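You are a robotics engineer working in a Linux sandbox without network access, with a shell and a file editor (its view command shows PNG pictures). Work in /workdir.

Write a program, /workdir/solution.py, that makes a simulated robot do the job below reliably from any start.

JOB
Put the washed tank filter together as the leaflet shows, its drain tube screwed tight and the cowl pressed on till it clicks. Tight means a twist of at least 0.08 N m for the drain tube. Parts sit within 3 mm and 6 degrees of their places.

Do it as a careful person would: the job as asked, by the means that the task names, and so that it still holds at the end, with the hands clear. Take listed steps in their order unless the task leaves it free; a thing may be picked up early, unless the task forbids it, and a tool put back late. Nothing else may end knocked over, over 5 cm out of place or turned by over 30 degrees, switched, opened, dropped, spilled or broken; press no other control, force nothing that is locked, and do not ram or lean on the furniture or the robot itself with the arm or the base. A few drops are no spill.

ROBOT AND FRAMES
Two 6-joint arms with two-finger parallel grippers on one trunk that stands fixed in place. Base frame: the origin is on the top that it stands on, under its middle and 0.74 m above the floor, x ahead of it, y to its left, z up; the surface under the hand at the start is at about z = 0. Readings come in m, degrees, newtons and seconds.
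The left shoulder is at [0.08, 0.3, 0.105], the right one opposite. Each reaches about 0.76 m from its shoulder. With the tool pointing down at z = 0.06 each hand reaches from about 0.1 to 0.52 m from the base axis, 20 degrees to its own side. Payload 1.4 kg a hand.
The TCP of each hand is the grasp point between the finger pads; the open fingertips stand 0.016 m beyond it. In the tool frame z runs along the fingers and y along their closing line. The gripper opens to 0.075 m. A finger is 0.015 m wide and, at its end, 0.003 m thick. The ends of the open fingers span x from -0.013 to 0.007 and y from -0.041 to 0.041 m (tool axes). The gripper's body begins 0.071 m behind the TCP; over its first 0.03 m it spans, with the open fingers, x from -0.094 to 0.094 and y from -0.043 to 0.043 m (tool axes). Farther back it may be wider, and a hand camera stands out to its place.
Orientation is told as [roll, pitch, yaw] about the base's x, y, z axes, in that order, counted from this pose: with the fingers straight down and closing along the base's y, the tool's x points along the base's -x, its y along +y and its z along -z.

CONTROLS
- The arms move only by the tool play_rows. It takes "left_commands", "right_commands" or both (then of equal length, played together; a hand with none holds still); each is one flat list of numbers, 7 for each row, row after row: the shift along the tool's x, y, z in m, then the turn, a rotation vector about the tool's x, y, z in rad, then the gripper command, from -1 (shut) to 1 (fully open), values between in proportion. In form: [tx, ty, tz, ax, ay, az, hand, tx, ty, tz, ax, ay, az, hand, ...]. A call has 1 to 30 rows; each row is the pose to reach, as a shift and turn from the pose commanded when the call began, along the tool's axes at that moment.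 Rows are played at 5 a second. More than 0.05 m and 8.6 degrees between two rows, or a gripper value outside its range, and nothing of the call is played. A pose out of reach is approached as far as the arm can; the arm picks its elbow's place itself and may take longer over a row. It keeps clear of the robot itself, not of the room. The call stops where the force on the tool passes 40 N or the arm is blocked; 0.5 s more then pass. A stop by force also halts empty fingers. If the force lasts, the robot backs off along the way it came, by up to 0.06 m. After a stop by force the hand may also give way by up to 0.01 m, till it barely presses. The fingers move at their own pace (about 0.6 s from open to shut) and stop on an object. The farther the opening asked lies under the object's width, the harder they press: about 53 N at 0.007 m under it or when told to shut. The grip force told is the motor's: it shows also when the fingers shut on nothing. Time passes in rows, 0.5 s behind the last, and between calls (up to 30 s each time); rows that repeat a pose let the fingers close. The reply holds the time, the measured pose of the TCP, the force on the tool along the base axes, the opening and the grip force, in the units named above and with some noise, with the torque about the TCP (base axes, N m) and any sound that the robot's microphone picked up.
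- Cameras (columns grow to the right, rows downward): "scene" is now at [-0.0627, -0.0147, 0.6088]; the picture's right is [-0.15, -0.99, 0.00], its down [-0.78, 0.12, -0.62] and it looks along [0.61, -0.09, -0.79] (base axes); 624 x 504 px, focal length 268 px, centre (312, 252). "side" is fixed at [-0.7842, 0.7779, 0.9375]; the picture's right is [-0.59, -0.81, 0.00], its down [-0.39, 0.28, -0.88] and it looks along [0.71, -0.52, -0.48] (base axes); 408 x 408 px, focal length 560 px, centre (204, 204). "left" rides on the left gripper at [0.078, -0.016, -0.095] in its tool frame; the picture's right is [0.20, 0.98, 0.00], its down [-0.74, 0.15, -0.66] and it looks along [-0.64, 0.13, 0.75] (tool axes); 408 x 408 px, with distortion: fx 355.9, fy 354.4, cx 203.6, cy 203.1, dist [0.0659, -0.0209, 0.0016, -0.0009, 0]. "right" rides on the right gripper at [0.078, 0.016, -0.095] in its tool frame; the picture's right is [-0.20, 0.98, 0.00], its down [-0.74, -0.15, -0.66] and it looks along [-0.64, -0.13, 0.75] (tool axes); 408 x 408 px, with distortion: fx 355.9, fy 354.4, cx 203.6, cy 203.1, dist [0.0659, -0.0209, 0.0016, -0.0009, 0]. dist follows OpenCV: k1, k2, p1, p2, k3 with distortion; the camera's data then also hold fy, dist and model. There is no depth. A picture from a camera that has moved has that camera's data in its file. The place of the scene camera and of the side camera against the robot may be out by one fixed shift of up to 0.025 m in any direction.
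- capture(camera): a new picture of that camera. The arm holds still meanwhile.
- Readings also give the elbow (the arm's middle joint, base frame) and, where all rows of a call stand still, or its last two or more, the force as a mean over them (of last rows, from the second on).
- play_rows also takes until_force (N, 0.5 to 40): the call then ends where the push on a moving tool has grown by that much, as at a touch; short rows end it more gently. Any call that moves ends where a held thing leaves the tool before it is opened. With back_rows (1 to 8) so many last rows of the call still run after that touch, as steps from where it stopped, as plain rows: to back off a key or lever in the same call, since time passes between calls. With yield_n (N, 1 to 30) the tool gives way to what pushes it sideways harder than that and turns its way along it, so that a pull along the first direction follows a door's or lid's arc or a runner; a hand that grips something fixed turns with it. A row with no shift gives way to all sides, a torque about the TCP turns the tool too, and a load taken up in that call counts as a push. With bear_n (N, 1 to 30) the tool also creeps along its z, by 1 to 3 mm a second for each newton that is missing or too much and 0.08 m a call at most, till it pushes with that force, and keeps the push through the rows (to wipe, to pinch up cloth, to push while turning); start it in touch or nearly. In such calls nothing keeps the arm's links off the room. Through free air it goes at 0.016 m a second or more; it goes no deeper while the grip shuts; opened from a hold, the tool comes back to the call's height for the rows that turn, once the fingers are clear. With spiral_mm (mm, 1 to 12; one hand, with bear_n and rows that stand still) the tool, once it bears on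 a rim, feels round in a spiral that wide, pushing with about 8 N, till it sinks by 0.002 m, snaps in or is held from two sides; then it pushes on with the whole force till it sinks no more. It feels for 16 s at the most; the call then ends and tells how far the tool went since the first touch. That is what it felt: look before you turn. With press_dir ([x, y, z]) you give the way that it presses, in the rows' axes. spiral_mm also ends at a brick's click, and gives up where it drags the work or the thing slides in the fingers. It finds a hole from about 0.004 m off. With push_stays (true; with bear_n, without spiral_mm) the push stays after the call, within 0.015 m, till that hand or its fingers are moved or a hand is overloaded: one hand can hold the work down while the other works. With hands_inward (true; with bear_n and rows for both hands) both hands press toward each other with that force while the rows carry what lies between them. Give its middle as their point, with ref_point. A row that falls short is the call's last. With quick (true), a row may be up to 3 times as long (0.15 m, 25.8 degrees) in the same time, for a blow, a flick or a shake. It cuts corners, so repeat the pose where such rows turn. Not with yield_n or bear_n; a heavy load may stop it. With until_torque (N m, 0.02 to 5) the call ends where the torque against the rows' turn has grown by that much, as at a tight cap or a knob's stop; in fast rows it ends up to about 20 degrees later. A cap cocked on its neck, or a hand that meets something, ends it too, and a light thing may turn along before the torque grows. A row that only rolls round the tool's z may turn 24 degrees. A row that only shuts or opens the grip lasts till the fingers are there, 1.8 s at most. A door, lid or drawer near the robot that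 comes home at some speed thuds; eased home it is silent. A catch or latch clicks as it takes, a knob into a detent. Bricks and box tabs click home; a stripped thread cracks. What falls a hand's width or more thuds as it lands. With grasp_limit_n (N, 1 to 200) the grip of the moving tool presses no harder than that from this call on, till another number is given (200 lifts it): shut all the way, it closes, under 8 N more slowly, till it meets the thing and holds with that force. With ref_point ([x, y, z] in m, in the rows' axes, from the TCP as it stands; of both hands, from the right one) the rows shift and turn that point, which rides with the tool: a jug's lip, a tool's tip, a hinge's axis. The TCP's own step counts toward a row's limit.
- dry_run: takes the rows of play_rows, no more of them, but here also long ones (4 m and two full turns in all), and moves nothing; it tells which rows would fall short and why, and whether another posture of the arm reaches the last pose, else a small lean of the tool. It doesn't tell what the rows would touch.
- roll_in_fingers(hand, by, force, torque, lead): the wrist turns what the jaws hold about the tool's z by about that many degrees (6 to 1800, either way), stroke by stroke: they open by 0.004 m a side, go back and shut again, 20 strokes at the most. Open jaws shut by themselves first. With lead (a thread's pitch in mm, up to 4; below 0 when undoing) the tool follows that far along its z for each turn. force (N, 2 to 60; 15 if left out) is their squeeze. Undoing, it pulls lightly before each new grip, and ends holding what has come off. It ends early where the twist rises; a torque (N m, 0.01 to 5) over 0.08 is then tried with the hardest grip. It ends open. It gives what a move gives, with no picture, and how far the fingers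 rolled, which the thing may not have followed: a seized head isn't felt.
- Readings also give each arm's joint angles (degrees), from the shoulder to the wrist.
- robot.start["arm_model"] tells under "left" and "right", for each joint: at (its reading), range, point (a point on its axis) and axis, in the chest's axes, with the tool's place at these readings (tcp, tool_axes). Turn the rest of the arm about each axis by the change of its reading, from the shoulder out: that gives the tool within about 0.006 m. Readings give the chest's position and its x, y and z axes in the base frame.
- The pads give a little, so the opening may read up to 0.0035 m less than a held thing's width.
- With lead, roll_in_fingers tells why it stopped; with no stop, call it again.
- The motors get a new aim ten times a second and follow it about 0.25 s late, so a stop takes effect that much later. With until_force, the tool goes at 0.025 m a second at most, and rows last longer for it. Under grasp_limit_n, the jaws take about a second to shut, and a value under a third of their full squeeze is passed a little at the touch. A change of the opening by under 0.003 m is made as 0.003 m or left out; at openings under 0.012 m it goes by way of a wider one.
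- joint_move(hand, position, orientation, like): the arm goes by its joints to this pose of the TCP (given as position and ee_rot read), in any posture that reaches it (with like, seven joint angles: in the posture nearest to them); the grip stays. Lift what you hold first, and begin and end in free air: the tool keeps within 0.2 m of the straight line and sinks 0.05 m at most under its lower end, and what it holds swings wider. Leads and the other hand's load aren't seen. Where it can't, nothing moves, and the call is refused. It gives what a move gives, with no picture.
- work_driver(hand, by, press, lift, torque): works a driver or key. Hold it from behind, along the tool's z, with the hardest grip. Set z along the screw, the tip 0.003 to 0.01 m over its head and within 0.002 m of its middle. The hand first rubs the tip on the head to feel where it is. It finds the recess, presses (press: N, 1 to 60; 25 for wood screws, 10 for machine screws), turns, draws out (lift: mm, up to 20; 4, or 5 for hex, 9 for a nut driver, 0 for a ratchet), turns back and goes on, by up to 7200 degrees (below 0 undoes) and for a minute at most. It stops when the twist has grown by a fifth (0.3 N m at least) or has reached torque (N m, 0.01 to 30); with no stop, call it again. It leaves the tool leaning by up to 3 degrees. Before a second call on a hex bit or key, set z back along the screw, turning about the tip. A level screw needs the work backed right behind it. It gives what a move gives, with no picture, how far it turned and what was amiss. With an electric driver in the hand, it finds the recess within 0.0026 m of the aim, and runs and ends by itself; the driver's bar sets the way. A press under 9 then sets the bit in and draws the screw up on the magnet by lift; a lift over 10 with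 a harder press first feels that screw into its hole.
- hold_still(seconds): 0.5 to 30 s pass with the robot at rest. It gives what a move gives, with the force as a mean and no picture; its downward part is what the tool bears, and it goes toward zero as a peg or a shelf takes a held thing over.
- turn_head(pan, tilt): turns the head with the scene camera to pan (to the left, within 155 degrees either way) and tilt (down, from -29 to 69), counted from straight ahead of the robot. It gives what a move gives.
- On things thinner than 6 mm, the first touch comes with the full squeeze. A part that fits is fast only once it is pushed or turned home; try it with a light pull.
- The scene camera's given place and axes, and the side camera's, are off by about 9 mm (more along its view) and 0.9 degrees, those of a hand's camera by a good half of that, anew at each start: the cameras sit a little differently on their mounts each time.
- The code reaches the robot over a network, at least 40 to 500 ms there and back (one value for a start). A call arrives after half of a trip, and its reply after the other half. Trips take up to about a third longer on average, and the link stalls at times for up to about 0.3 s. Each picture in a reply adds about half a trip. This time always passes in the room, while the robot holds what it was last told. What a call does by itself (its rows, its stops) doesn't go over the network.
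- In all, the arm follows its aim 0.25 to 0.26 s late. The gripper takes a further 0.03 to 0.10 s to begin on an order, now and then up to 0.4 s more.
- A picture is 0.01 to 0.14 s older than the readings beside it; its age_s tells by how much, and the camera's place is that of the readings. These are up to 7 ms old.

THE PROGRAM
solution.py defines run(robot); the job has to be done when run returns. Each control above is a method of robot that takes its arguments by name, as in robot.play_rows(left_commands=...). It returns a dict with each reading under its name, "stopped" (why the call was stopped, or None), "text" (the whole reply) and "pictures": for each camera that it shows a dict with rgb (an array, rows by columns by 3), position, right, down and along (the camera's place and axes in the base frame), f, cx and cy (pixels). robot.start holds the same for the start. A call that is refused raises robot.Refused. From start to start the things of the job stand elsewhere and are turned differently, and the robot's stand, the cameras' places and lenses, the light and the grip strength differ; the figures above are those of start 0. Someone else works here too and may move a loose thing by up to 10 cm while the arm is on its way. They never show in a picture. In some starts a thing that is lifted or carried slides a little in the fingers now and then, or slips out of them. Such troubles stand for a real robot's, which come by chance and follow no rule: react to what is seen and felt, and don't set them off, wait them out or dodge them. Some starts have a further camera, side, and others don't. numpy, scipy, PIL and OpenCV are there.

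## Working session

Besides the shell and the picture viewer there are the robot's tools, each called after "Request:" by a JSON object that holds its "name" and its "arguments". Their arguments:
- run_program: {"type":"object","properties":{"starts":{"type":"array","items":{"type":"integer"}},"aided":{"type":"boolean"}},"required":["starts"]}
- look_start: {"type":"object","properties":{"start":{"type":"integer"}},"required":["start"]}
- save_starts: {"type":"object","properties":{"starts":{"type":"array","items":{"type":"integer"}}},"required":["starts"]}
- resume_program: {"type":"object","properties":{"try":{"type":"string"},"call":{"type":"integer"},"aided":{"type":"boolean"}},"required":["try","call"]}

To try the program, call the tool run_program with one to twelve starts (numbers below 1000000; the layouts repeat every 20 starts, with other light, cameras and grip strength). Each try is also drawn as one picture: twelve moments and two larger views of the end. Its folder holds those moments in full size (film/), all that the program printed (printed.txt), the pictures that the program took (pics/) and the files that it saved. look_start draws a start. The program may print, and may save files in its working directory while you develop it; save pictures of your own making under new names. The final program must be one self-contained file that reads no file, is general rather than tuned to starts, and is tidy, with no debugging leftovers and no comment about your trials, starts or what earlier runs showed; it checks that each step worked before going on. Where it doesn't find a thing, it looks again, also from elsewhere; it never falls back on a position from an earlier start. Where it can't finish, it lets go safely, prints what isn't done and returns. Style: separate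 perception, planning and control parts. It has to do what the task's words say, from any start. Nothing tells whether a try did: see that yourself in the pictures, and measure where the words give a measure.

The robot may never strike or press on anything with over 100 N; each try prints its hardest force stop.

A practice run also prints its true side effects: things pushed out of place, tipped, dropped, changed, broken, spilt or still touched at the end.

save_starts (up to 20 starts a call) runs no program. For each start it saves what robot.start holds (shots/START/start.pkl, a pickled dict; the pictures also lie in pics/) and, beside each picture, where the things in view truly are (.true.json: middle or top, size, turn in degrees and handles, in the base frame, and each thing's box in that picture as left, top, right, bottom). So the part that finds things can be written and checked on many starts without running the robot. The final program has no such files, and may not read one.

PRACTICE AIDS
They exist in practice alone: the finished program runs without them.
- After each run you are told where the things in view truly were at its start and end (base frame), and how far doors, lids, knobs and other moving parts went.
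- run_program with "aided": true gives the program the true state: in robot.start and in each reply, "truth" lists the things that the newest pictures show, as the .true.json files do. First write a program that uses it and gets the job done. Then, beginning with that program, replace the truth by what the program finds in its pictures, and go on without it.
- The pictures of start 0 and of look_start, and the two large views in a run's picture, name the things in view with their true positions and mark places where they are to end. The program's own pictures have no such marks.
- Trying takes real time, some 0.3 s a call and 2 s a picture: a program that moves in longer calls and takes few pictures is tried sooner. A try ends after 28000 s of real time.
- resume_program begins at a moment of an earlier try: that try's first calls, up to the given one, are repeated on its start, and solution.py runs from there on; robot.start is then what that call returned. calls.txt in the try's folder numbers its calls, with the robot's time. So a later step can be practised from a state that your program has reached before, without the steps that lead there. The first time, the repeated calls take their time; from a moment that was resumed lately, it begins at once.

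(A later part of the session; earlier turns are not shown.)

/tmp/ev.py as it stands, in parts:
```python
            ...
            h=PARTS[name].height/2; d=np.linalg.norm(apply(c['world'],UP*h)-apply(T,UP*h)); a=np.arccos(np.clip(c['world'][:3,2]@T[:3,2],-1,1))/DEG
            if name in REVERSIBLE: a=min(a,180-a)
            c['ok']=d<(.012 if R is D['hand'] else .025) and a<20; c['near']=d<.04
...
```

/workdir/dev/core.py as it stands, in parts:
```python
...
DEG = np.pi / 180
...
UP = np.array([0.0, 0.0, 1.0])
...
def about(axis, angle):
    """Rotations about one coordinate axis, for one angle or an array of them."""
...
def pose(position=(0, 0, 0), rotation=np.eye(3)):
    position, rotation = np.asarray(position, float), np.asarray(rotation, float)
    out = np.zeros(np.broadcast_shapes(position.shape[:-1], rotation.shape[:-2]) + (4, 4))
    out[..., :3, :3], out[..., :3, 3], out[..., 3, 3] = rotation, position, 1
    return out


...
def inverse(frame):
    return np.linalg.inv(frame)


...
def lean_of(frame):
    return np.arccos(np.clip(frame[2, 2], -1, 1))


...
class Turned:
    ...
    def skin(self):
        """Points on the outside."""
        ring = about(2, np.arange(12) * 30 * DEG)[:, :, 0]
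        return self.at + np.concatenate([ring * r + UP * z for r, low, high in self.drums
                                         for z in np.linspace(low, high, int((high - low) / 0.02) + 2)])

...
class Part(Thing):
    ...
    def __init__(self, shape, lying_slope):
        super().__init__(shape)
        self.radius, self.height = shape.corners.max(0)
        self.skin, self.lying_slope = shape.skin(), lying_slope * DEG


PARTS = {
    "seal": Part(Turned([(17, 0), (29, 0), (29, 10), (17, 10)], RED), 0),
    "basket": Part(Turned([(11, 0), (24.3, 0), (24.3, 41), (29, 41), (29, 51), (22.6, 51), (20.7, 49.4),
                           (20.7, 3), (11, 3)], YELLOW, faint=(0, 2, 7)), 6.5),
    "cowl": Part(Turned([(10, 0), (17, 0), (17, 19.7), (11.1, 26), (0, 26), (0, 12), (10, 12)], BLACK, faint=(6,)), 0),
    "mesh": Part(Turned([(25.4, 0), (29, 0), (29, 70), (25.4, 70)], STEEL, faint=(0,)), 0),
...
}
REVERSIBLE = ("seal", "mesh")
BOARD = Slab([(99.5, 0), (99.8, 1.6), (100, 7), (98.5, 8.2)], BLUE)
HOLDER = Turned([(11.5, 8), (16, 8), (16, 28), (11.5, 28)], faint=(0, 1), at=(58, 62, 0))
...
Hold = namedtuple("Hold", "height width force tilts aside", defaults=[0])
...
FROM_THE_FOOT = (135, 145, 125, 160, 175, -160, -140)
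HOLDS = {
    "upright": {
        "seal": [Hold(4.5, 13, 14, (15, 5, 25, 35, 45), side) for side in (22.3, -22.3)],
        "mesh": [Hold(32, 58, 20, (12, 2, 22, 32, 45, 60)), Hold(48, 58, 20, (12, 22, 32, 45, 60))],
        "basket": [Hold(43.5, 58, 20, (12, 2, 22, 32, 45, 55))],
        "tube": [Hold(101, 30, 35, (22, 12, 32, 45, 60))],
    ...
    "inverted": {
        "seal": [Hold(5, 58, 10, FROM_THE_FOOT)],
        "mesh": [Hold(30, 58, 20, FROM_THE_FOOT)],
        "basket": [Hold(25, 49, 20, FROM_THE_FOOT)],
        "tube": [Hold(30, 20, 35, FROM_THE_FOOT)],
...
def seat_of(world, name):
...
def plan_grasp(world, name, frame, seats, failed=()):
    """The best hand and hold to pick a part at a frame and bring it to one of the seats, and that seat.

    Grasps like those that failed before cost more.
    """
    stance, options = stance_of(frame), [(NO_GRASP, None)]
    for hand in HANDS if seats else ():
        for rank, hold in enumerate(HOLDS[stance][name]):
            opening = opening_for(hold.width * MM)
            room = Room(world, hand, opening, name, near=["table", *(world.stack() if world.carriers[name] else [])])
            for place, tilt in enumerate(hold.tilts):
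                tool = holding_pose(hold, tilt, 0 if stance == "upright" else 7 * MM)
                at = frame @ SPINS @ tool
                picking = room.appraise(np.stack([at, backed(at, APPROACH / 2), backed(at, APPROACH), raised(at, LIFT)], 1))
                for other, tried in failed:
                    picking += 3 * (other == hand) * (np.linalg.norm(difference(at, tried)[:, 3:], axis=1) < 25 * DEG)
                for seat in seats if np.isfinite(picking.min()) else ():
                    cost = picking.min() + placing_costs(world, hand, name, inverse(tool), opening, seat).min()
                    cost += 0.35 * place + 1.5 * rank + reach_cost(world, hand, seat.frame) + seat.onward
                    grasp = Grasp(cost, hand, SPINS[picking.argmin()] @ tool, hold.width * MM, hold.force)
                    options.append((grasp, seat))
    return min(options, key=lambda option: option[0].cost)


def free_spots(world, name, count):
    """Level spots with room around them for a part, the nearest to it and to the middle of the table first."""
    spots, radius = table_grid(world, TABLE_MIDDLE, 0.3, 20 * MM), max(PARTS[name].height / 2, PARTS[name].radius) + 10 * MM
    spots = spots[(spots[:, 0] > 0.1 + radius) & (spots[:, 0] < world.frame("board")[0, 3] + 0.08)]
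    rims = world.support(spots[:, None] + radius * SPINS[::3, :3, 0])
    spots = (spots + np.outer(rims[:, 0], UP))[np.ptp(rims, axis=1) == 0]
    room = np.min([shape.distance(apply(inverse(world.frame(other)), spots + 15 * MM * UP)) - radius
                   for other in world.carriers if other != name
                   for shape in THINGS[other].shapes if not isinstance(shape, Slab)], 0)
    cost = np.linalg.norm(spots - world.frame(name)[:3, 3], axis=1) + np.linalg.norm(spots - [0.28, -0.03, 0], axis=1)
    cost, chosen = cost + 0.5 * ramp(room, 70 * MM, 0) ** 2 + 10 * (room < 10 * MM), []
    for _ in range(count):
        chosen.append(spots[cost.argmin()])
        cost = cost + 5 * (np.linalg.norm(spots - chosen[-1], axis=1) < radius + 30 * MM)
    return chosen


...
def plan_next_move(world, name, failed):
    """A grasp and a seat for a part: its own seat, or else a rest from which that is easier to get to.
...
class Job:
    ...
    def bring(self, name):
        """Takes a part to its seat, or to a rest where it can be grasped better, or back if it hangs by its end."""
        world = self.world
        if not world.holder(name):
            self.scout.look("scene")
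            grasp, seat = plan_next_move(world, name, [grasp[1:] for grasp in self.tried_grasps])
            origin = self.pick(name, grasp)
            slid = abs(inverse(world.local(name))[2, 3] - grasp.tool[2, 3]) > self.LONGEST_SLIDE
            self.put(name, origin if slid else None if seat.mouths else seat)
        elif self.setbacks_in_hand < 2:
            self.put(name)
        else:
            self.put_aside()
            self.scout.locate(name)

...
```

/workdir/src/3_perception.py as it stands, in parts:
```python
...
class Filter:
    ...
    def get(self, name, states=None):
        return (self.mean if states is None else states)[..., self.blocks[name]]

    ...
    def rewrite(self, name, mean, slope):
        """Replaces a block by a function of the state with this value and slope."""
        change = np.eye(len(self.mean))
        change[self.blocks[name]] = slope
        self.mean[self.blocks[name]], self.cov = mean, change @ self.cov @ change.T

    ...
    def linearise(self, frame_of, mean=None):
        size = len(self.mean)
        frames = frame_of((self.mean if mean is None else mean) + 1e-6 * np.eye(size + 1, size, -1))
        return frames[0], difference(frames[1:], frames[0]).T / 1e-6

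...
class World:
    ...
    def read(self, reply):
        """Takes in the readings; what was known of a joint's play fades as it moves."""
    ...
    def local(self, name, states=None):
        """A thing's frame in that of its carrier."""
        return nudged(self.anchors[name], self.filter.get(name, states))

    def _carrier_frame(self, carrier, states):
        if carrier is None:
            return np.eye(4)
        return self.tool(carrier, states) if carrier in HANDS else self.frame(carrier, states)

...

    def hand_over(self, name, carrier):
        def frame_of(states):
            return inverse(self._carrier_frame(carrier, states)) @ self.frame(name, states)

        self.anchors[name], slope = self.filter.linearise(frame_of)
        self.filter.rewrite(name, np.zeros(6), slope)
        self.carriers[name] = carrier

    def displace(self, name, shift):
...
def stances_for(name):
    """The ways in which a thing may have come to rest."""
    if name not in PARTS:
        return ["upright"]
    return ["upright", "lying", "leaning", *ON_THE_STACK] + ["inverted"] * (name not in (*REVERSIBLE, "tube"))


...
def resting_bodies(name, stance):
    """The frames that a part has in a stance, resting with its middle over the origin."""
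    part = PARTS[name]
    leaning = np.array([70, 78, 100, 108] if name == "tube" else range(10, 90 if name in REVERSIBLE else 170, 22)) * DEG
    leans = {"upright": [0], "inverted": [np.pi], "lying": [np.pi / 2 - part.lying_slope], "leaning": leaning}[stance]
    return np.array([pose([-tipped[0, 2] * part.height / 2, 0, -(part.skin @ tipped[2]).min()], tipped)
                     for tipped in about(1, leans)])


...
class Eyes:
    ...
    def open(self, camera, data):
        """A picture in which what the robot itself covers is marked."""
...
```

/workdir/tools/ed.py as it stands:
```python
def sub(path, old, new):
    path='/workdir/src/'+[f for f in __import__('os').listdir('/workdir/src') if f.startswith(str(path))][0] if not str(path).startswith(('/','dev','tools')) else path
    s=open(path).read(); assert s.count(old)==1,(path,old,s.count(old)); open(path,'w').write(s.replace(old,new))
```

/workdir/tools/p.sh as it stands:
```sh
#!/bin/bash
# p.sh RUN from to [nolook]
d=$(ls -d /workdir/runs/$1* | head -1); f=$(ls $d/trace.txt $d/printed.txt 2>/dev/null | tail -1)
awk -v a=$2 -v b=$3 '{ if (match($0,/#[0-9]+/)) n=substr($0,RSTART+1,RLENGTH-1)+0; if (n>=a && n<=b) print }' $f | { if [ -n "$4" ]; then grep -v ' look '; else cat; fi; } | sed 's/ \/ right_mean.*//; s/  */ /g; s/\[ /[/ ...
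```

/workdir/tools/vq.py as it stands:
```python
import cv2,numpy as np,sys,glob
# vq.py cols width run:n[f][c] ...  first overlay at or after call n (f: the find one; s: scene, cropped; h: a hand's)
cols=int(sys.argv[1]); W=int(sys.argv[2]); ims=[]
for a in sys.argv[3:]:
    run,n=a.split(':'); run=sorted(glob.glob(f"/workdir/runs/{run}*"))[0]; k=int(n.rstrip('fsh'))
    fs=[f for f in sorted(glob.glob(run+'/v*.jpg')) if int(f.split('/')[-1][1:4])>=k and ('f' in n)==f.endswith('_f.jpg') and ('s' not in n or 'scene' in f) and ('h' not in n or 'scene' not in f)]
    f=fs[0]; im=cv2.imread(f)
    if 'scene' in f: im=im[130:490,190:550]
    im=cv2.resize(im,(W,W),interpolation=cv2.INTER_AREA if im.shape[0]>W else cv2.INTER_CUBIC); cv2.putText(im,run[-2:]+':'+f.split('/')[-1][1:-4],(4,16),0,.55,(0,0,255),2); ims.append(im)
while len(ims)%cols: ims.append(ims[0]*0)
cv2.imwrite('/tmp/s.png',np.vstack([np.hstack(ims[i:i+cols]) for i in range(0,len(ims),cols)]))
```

```bash
cd /workdir && python - <<'E'
exec(open('/workdir/tools/ed.py').read())
sub(2,'''        self.skin, self.lying_slope = shape.skin(), lying_slope * DEG
''','''        self.skin, self.lying_slope = shape.skin(), lying_slope * DEG
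        self.other_end = pose(UP * self.height, about(0, np.pi))
''')
sub(2,'''REVERSIBLE = ("seal", "mesh")
''','''ALIKE_AT_BOTH_ENDS = ("seal", "mesh")
''')
sub(3,"(*REVERSIBLE, ","(*ALIKE_AT_BOTH_ENDS, ")
sub(3,'''    leaning = np.array([70, 78, 100, 108] if name == "tube" else range(10, 90 if name in REVERSIBLE else 170, 22)) * DEG
''','''    steepest = 90 if name in ALIKE_AT_BOTH_ENDS else 170
    leaning = np.array([70, 78, 100, 108] if name == "tube" else range(10, steepest, 22)) * DEG
''')
sub(3,'''    def hand_over(self, name, carrier):
        def frame_of(states):
            return inverse(self._carrier_frame(carrier, states)) @ self.frame(name, states)

        self.anchors[name], slope = self.filter.linearise(frame_of)
        self.filter.rewrite(name, np.zeros(6), slope)
        self.carriers[name] = carrier
''','''    def _restate(self, name, frame_of):
        self.anchors[name], slope = self.filter.linearise(frame_of)
        self.filter.rewrite(name, np.zeros(6), slope)

    def hand_over(self, name, carrier):
        self._restate(name, lambda states: inverse(self._carrier_frame(carrier, states)) @ self.frame(name, states))
        self.carriers[name] = carrier

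    def swap_ends(self, name):
        self._restate(name, lambda states: self.local(name, states) @ PARTS[name].other_end)
''')
sub(4,'''        "seal": [Hold(5, 58, 10, FROM_THE_FOOT)],
        "mesh": [Hold(30, 58, 20, FROM_THE_FOOT)],
''','')
sub(4,"enumerate(HOLDS[stance][name]):","enumerate(HOLDS[stance].get(name, ())):")
sub(4,'''def free_spots(''','''def other_end_is_better(world, name, failed):
    """Whether a part is easier to bring to its seat with its other end for its foot."""
    frame, home = world.frame(name), seat_of(world, name)
    as_it_is, swapped = ((plan_grasp(world, name, each, [home], failed)[0].cost, lean_of(each))
                         for each in (frame, frame @ PARTS[name].other_end))
    return swapped < as_it_is


def free_spots(''')
sub(6,'''            grasp, seat = plan_next_move(world, name, [grasp[1:] for grasp in self.tried_grasps])
''','''            failed = [grasp[1:] for grasp in self.tried_grasps]
            if name in ALIKE_AT_BOTH_ENDS and other_end_is_better(world, name, failed):
                world.swap_ends(name)
            grasp, seat = plan_next_move(world, name, failed)
''')
E
sed -i 's/REVERSIBLE/ALIKE_AT_BOTH_ENDS/' /tmp/ev.py; W=190 tools/p.sh 039_start138 100 116; W=190 tools/p.sh 039_start148 222 238; grep -h STOP runs/039_start146/trace.txt | cut -c1-220
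```

```text
 #102 left settle(3) at [350.84 -125.22 54.95] miss [0.27 -0.4 -0.39 0.1 0.05 -0.03] F [-1.8, 3.4, -0.9] Tz -0.02 gap 75.0 0.1
 #103 look left corr [0.02 0.05 0.21]: basket q0.78 n163 s0 | mesh q0.56 n257 s2 | cowl q0.77 n81 s1 | board q0.78 n16 s2 | tube q0.57 n30 s0
 #104 left grasp(1) at [350.25 -124.6 56.89] F [-1.4, 4.5, 0.4] Tz 0.0 gap 58.0 16.5
 #105 look left corr [0.04 0.13 0.29]: basket q0.79 n162 s3 | mesh!(0.60) q0.71 n192 s13 | cowl q0.72 n81 s2 | board q0.93 n19 s0 | tube q0.63 n32 s0
 mesh on sump [15.62 -263.83 17.53] axis [12.58 0.3] in hand [15.09 -3.96 36.61] axis [-0.55 0.09 -0.83]
 #106 left move(1) at [349.06 -124.06 92.05] miss [-1.24 0.4 -0.12 0.3 0.29 -0.03] F [5.8, -7.4, 3.1] Tz -0.04 gap 58.0 17.3
 #107 look left corr [0.63 0.09 -0.48]: mesh q0.36 n244 s6 | board q0.96 n33 s0 | cowl q0.75 n47 s2 | tube q0.61 n36 s1
 mesh on sump [15.11 -263.35 51.93] axis [12.81 0.01] in hand [15.1 -3.96 36.6] axis [-0.55 0.09 -0.83]
== #107 put mesh (274s)
 #108 left travel(1) at [326.43 140.96 86.81] miss [-0.53 -0.29 -2.33 -0.07 0.35 -0.01] F [1.6, -0.3, -0.3] Tz 0.03 gap 58.0 16.7
 #109 look scene corr None: basket q0.81 n137 s0 | board q0.87 n139 s0 | sump q0.53 n135 s0 | tube q0.77 n101 s0 | cowl q0.83 n52 s0
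 #110 look left corr [-1.87 0.84 -3.12]: sump q0.41 n248 s3 | mesh!(0.33) q0.47 n233 s3 | board q0.68 n70 s3 | tube!(0.60) q0.83 n82 s0
 mesh on sump [-2.57 1.57 48.18] axis [-1.71 0.41] in hand [14. -2.8 32.98] axis [-0.51 0.07 -0.86]
== #110 enter mesh (282s)
 #111 left move(1) at [327.72 139.89 72.54] miss [-0.47 -0.06 3.88 -0.15 -0.51 0.05] F [0.3, 0.0, 1.8] Tz -0.01 gap 58.0 17.5
 #112 look left corr [0.14 0.17 0.2]: sump q0.48 n270 s3 | mesh!(0.19) q0.48 n225 s4 | board q0.65 n57 s3 | tube q0.83 n67 s0
 mesh on sump [0.41 0.4 42.03] axis [-2.72 0.21] in hand [11.37 -1.99 28.86] axis [-0.49 0.04 -0.87]
Setback: something holds the left hand back
== #115 recover (295s)
 #116 left move(1) at [329.17 139.78 93.82] miss [-1.65 0.54 -13.58 0.63 1.41 0.05] F [0.3, 0.0, -0.2] Tz 0.03 gap 57.5 17.3
 #227 left settle(6) at [315.4 139.85 145.85] miss [-0.01 0.39 -0.17 0.1 0.2 0.24] F [0.6, -2.3, 1.8] Tz -0.01 gap 29.0 31.6
 #228 look left corr [-0.86 -0.11 -0.47]: basket q0.55 n218 s9 | board q0.84 n94 s24 | tube q0.42 n107 s0 | mesh!(0.51) q0.69 n68 s2 | cowl q0.63 n32 s2 | sump q0.14 n34 s0
 basket on sump [-0.38 0.73 54.09] axis [0.68 0.1] 
 mesh on sump [-2.26 1.63 24.83] axis [2.25 -0.79] 
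 tube on sump [-0.28 0.34 29.85] axis [0.4 -0.06] in hand [38.66 -0.21 108.88] axis [-0.39 0. -0.92]
 #230 left settle(2) at [315.35 139.22 145.8] miss [-0.11 -0.27 -0.2 -0.07 0. -0.11] F [0.8, -0.6, 2.4] Tz 0.0 gap 29.0 31.0
 #231 left move(1) at [316.44 139.51 143.16] miss [0.99 0.02 7.17 -0.63 -0.84 0.02] F [-6.0, 3.0, -1.0] Tz 0.11 gap 29.0 31.3
 #232 look left corr [0.43 -0.24 -0.8]: basket!(0.13) q0.58 n204 s12 | board q0.86 n95 s0 | tube q0.47 n92 s0 | mesh q0.49 n79 s9 | cowl q0.79 n32 s1 | sump q0.10 n50 s0
 basket on sump [-2.53 1.14 53.84] axis [4.6 -1.87] 
 mesh on sump [-2.48 2. 24.94] axis [2.5 -1.25] 
 tube on sump [-4.96 1.52 27.02] axis [-0.72 0.82] in hand [39.26 -0.4 108.59] axis [-0.4 0. -0.92]
 #233 left move(1) at [322.49 136.1 148.81] miss [0.61 0.12 0.31 -0.17 -0.05 0.07] F [2.1, -2.4, 1.3] Tz 0.08 gap 29.0 30.8
 #234 find basket st in left span 0.01 -> q0.00 (0.1s)
 #234 look left corr [-1.23 0.73 0.03]: basket!(0.16) q0.45 n202 s12 | board q0.83 n96 s1 | tube q0.54 n91 s0 | mesh q0.42 n113 s2 | cowl q0.78 n31 s0
 basket on sump [-1.17 0.62 58.45] axis [9.23 -3.74] 
 mesh on sump [-2.56 2.06 24.96] axis [2.62 -1.33] 
 tube on sump [-4.3 2.53 33.32] axis [0.08 0.03] in hand [39.27 -0.39 108.58] axis [-0.4 0. -0.92]
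Setback: something holds the left hand back
== #237 recover (543s)
 #238 left move(1) at [326.64 131.69 250.28] miss [5.06 -2.98 4.02 -1.1 -2.05 0.] F [4.0, -0.6, 3.1] Tz -0.03 gap 29.0 30.7
   #19 play_rows {} -> STOP stopped in row 6 (left hand): the held thing left the tool; the commanded pose is now the measured one | HEARD None
   #121 play_rows {} -> STOP stopped in row 14 (left hand): the force on the tool passed its limit at 40 N (the readings are from after the stop); the commanded pose is now the measured one | HEARD None
   #307 play_rows {'until_torque': 0.15} -> STOP stopped in row 13 (left hand): the torque grew by the amount asked; the commanded pose is now the measured one | HEARD None
   #345 play_rows {} -> STOP None | HEARD snap
```

```bash
cd /workdir && W=190 tools/p.sh 039_start138 82 101 | grep -v "^ #.*find"; W=190 tools/p.sh 039_start138 116 150 | head -60; python tools/vq.py 4 400 039_start138:97 039_start138:103 039_start138:105 039_start138:107 039_start138:110 039_start138:112 039_start138:117 039_start138:120
```

```text
 #82 look scene corr None: basket q0.79 n137 s0 | sump q0.64 n269 s0 | board q0.82 n127 s0 | mesh!(0.24) q0.48 n99 s5 | tube q0.74 n100 s0 | cowl q0.78 n51 s0
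== #82 locate mesh (221s)
 #83 right travel(1) at [269.98 -116.26 150.58] miss [-0.77 -0.69 -1.57 -0.07 0.23 -0.22] F [0.5, 0.4, 0.5] Tz -0.07 gap 75.0 0.1
 #84 look right corr [8.66 10.66 4.51]: basket q0.92 n111 s4 | board q0.86 n145 s2 | mesh q0.71 n164 s1 | tube q0.65 n121 s4 | cowl q0.79 n89 s3 | sump q0.53 n43 s1
 #85 right travel(1) at [274.28 61. 138.25] miss [-0.11 0.87 0.81 0.03 -0.23 -0.06] F [2.7, 5.1, 2.4] Tz -0.04 gap 75.0 0.1
 #86 look right corr [1.97 2.45 -1.44]: sump q0.62 n427 s1 | tube q0.70 n36 s2
 #87 right travel(1) at [304.34 -149.13 151.12] miss [1.26 1.85 0.05 0.14 -0.17 -0.03] F [1.2, 1.3, 0.3] Tz -0.03 gap 75.0 0.1
 #88 look right corr [-0.87 0.12 -0.35]: basket q0.91 n130 s1 | board q0.88 n87 s1 | mesh q0.73 n179 s0 | cowl q0.72 n81 s1 | tube!(0.55) q0.68 n75 s1
 #89 right travel(1) at [322.19 -172.43 151.22] miss [-1.24 -1.22 -0.46 0.01 0.28 -0.04] F [2.2, 0.6, 0.0] Tz -0.01 gap 75.0 0.1
 #90 look right corr [-0.56 -0.03 0.27]: basket q0.85 n212 s1 | board q0.86 n137 s1 | mesh q0.63 n196 s2 | cowl q0.78 n61 s1 | tube q0.79 n44 s2 | sump q0.85 n20 s1
== #90 fit mesh (248s)
 #91 look scene corr None: basket q0.77 n137 s0 | sump q0.66 n269 s0 | board q0.85 n126 s0 | tube q0.75 n100 s0 | mesh q0.48 n74 s0 | cowl q0.80 n52 s0
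GRASP mesh upright left cost 2.3 tilt 22 h 32 q [-57. 50. 48. 63. -12. -32.] home 1.1s
 #92 right travel(1) at [256.64 -341.66 190.72] miss [0.91 0.02 0.72 0.04 -0.29 0.14] F [-0.2, 1.0, -0.9] Tz -0.05 gap 75.0 0.1
 #93 left open(1) at [255.26 342.94 191.52] F [-0.7, -0.4, -0.1] Tz 0.03 gap 75.0 0.0
 #95 left travel(2) at [331.44 -118.03 108.27] miss [-0.47 -0.11 1.86 -0.17 0.12 -0.19] F [-0.8, 1.4, 1.1] Tz 0.05 gap 75.0 0.2
 #96 look left corr [0.02 -0.54 -2.19]: basket q0.86 n86 s2 | mesh q0.61 n221 s2 | board q0.80 n36 s3 | cowl q0.72 n79 s3 | tube q0.58 n42 s0
 #97 left move(1) at [345.28 -120.76 67.52] miss [-0.47 2.27 -0.88 0.29 -0.05 -0.08] F [4.2, -7.6, 2.3] Tz 0.04 gap 75.0 0.0
 #98 look left corr [1.29 0.87 -0.31]: basket q0.82 n145 s4 | mesh q0.68 n267 s1 | board q0.89 n27 s2 | cowl q0.70 n91 s1 | tube q0.58 n39 s0
 #99 left move(1) at [350.75 -124.32 52.27] miss [0.19 0.5 -3.07 0.23 -0.12 0.25] F [4.0, -6.2, 1.7] Tz 0.0 gap 75.0 0.0
 #116 left move(1) at [329.17 139.78 93.82] miss [-1.65 0.54 -13.58 0.63 1.41 0.05] F [0.3, 0.0, -0.2] Tz 0.03 gap 57.5 17.3
 #117 left travel(1) at [254.65 340.59 189.7] miss [-1.08 -0.89 -0.3 -0.39 -0.2 0.08] F [-0.5, -0.9, -0.4] Tz 0.03 gap 57.5 17.4
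 #118 look scene corr None: basket q0.80 n137 s0 | sump q0.65 n270 s0 | board q0.87 n139 s0 | tube q0.76 n100 s1 | cowl q0.83 n52 s0
== #118 fit mesh (302s)
== #118 put mesh (302s)
 #119 left travel(1) at [328.12 139.98 78.64] miss [-0.3 0.82 -2.25 0.52 0.36 -0.13] F [-0.1, 0.8, -1.0] Tz 0.02 gap 57.0 17.5
 #120 look scene corr None: basket q0.81 n137 s0 | board q0.87 n139 s0 | sump q0.60 n132 s0 | tube q0.77 n100 s1 | cowl q0.84 n52 s0
 #121 look left corr [-0.16 0.61 -0.55]: sump q0.45 n329 s1 | mesh!(0.44) q0.66 n230 s7 | board!(0.56) q0.69 n84 s3 | tube q0.95 n19 s1
 mesh on sump [4.87 1.52 30.35] axis [-3.76 -0.37] in hand [15.37 0.05 45.93] axis [-0.43 0. -0.9]
== #121 enter mesh (311s)
 #122 left move(1) at [327.14 138.99 81.54] miss [1.03 -0.36 0.37 -0.32 -0.53 -0.03] F [-0.6, -0.3, -1.6] Tz 0.04 gap 57.0 17.7
 #123 look left corr [-0.42 0.03 0.31]: sump q0.57 n260 s2 | mesh q0.69 n231 s0 | board q0.79 n87 s1 | tube q0.92 n47 s1
 mesh on sump [1. -0.66 33.71] axis [-0.47 0.33] in hand [15.35 0.09 45.97] axis [-0.43 0. -0.9]
 #128 left settle(5) at [326.49 139.95 78.54] miss [0.41 0.56 -0.16 0.1 0.08 -0.1] F [0.4, 0.3, -0.5] Tz 0.0 gap 57.0 17.8
 #129 look left corr [-0.09 -0.25 0.]: sump q0.57 n270 s1 | mesh q0.70 n231 s0 | board q0.79 n83 s1 | tube q0.93 n42 s1
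 mesh on sump [0.22 0.37 30.32] axis [0.06 -0.09] in hand [15.34 0.12 45.98] axis [-0.43 0. -0.9]
 #130 left settle(1) at [326.4 139.4 78.45] miss [0.33 0.02 -0.27 -0.1 -0.07 0.08] F [-0.2, -0.3, -1.3] Tz 0.01 gap 57.0 17.7
 #131 left move(1) at [326.19 139.74 70.29] miss [0.12 0.35 1.57 0.07 0.04 -0.08] F [1.7, -1.2, 0.5] Tz 0.03 gap 57.0 17.9
 #132 look left corr [0.03 0.01 0.02]: sump q0.53 n276 s0 | mesh q0.54 n205 s3 | board q0.75 n67 s1 | tube q0.93 n31 s0
 mesh on sump [0.97 -0.88 21.88] axis [0.06 0.49] in hand [14.12 -0.51 46.78] axis [-0.43 0.01 -0.9]
 #133 left move(1) at [326.24 139.87 70.64] miss [1.06 -0.34 1.68 -0.1 -0.17 0.15] F [-2.1, 0.9, -4.3] Tz 0.07 gap 57.0 17.3
 pressed: tip [0.03 -0.44 54.54] F [-0.4, 0.09, 5.65] [-1.7, -0.2, 5.6] T [-0.03, 0.05, 0.01] lag [0.04 1.43 1.37 1.27 -0.08 0.08]
 pressed: tip [0.03 -0.24 55.24] F None [-2.4, 2.2, -2.5] T [-0.05, -0.04, 0.0] lag [-0.03 0.06 0.11 -0.17 -0.01 -0.03]
 #135 left press(2) at [325.25 139.85 70.34] miss [0.08 -0.36 1.39 -0.17 -0.13 0.01] F [-2.4, 2.2, -2.5] Tz 0.0 gap 57.0 17.0
 #136 look left corr [0.17 0.06 0.15]: sump q0.52 n277 s0 | mesh q0.59 n199 s1 | board q0.80 n65 s1 | tube q0.93 n31 s0
 mesh on sump [0.61 -0.53 21.31] axis [0.18 -0.42] in hand [14.22 -0.44 47.56] axis [-0.44 0.01 -0.9]
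 #137 left open(1) at [326.31 139.73 71.17] F [-0.7, -0.9, -0.5] Tz -0.03 gap 74.1 0.1
 #138 left move(1) at [306.42 151.72 122.39] miss [0.64 -0.25 1.68 -0.16 -0.27 0.] F [0.6, -0.1, 0.8] Tz -0.01 gap 74.1 0.1
 #139 look left corr [0.45 -0.8 -0.35]: mesh q0.75 n217 s7 | board q0.91 n72 s5 | sump q0.59 n141 s1 | tube q0.85 n94 s2
 mesh on sump [-1.71 1.13 21.08] axis [0.83 -0.01] 
== #139 fit basket (341s)
 #140 look scene corr None: basket q0.80 n137 s0 | board q0.82 n139 s5 | sump q0.53 n148 s0 | tube q0.76 n100 s0 | cowl q0.84 n52 s0 | mesh q0.48 n21 s0
GRASP basket upright left cost 2.0 tilt 22 h 44 q [-62. 35. 72. 51. 1. 4.] home 0.5s
 #141 left open(1) at [306.79 150.86 122.09] F [-0.1, -0.5, -0.2] Tz 0.05 gap 74.1 0.0
 #143 left travel(2) at [273.56 -101.64 120.47] miss [1. 1.15 2.45 -0.45 -0.09 0.31] F [1.9, -4.8, 3.4] Tz 0.02 gap 74.1 0.1
 #144 look left corr [-1.04 -0.92 0.58]: basket q0.86 n263 s2 | board q0.97 n49 s11 | cowl q0.86 n56 s0
 #145 left move(1) at [278.27 -117.23 80.21] miss [-0.58 0.16 0.06 0.3 -0.1 -0.3] F [-2.2, 2.1, -1.1] Tz 0.0 gap 74.1 0.1
 #146 look left corr [0.69 0.28 0.07]: basket q0.80 n349 s2 | board q0.91 n43 s3 | cowl q0.90 n54 s1
 #147 left move(1) at [281.2 -123.12 68.34] miss [0.15 -0.81 1.13 0.22 0.03 -0.01] F [1.6, -4.2, 0.8] Tz -0.01 gap 74.1 0.0
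 #147 left settle(0) at [281.2 -123.12 68.34] miss [0.15 -0.81 1.13 0.22 0.03 -0.01] F [1.6, -4.2, 0.8] Tz -0.01 gap 74.1 0.0
 #148 look left corr [0.38 0.14 -0.03]: basket q0.80 n372 s1 | board q0.88 n39 s3 | cowl q0.94 n36 s1
 #149 left grasp(1) at [281.98 -123.68 69.1] F [1.3, -2.6, 1.3] Tz -0.02 gap 57.5 15.9
 #150 look left corr [0.06 0.08 -0.07]: basket q0.77 n337 s0 | board q0.91 n44 s1 | cowl q0.94 n35 s0
 basket on sump [-47.16 -264.68 8.04] axis [-0.04 0.74] in hand [18.11 -0.18 58.38] axis [-0.37 0. -0.93]
```

View /tmp/s.png

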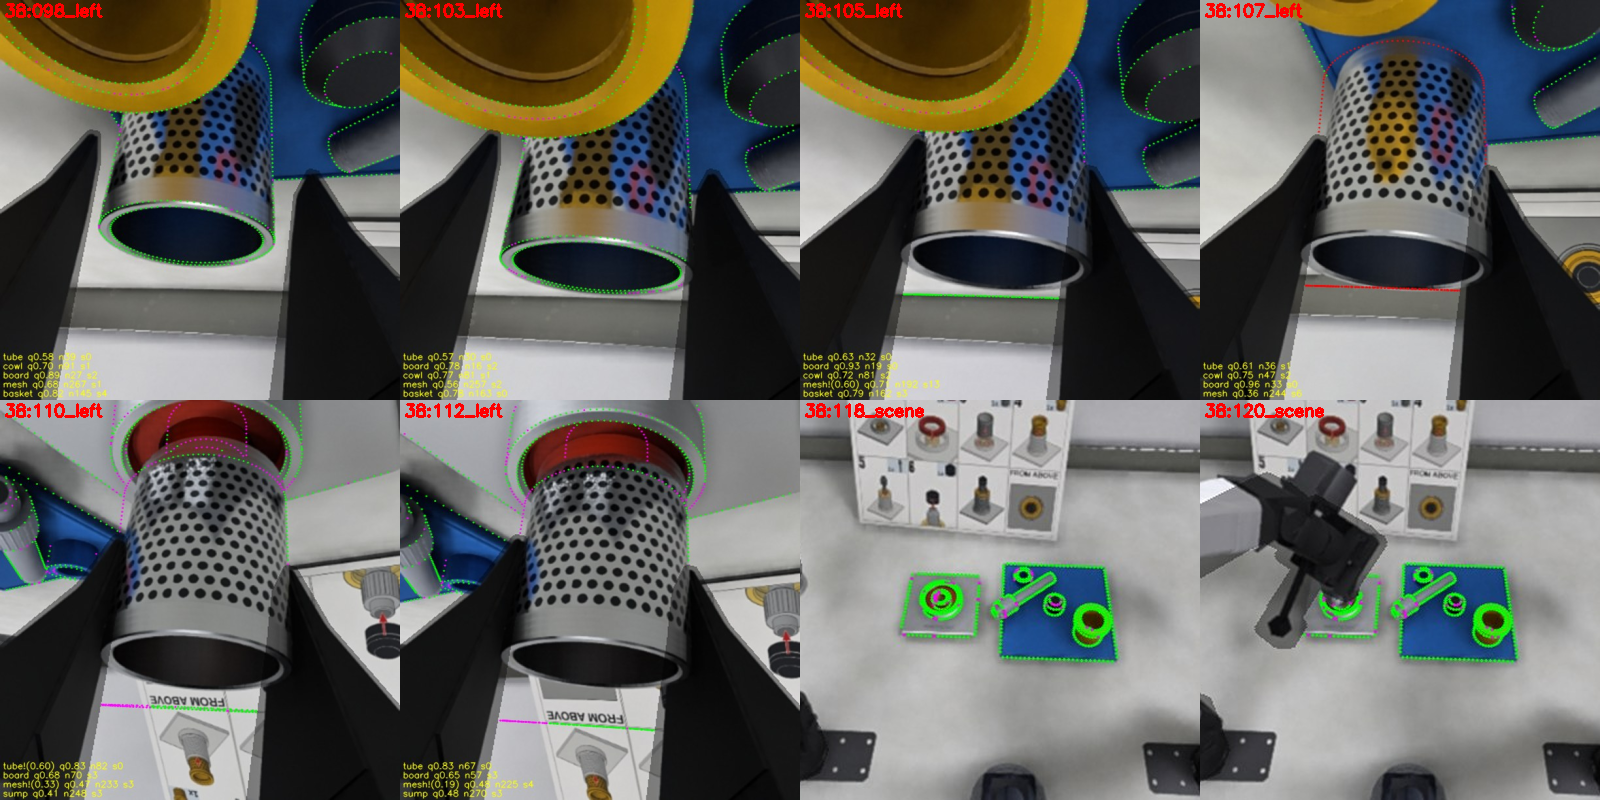

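```bash
cd /workdir && cat build.sh && wc -l src/*.py && ls runs | tail -15
```

```text
#!/bin/bash
# ./build.sh            -> final solution.py ; ./build.sh dev [extra.py] -> with dev hooks
cd /workdir
cat src/[0-9]_*.py > dev/core.py
if [ "$1" = dev ]; then cat dev/core.py dev/hooks.py $2 > solution.py; elif [ "$1" = final ]; then cp dev/core.py solution.py; fi
   206 src/1_geometry.py
   236 src/2_models.py
   751 src/3_perception.py
   373 src/4_planning.py
   312 src/5_control.py
   339 src/6_job.py
  2217 total
038_start147
038_start156
038_start159
039_start132
039_start133
039_start138
039_start144
039_start145
039_start146
039_start148
039_start149
039_start152
039_start153
039_start159
039_start84
```

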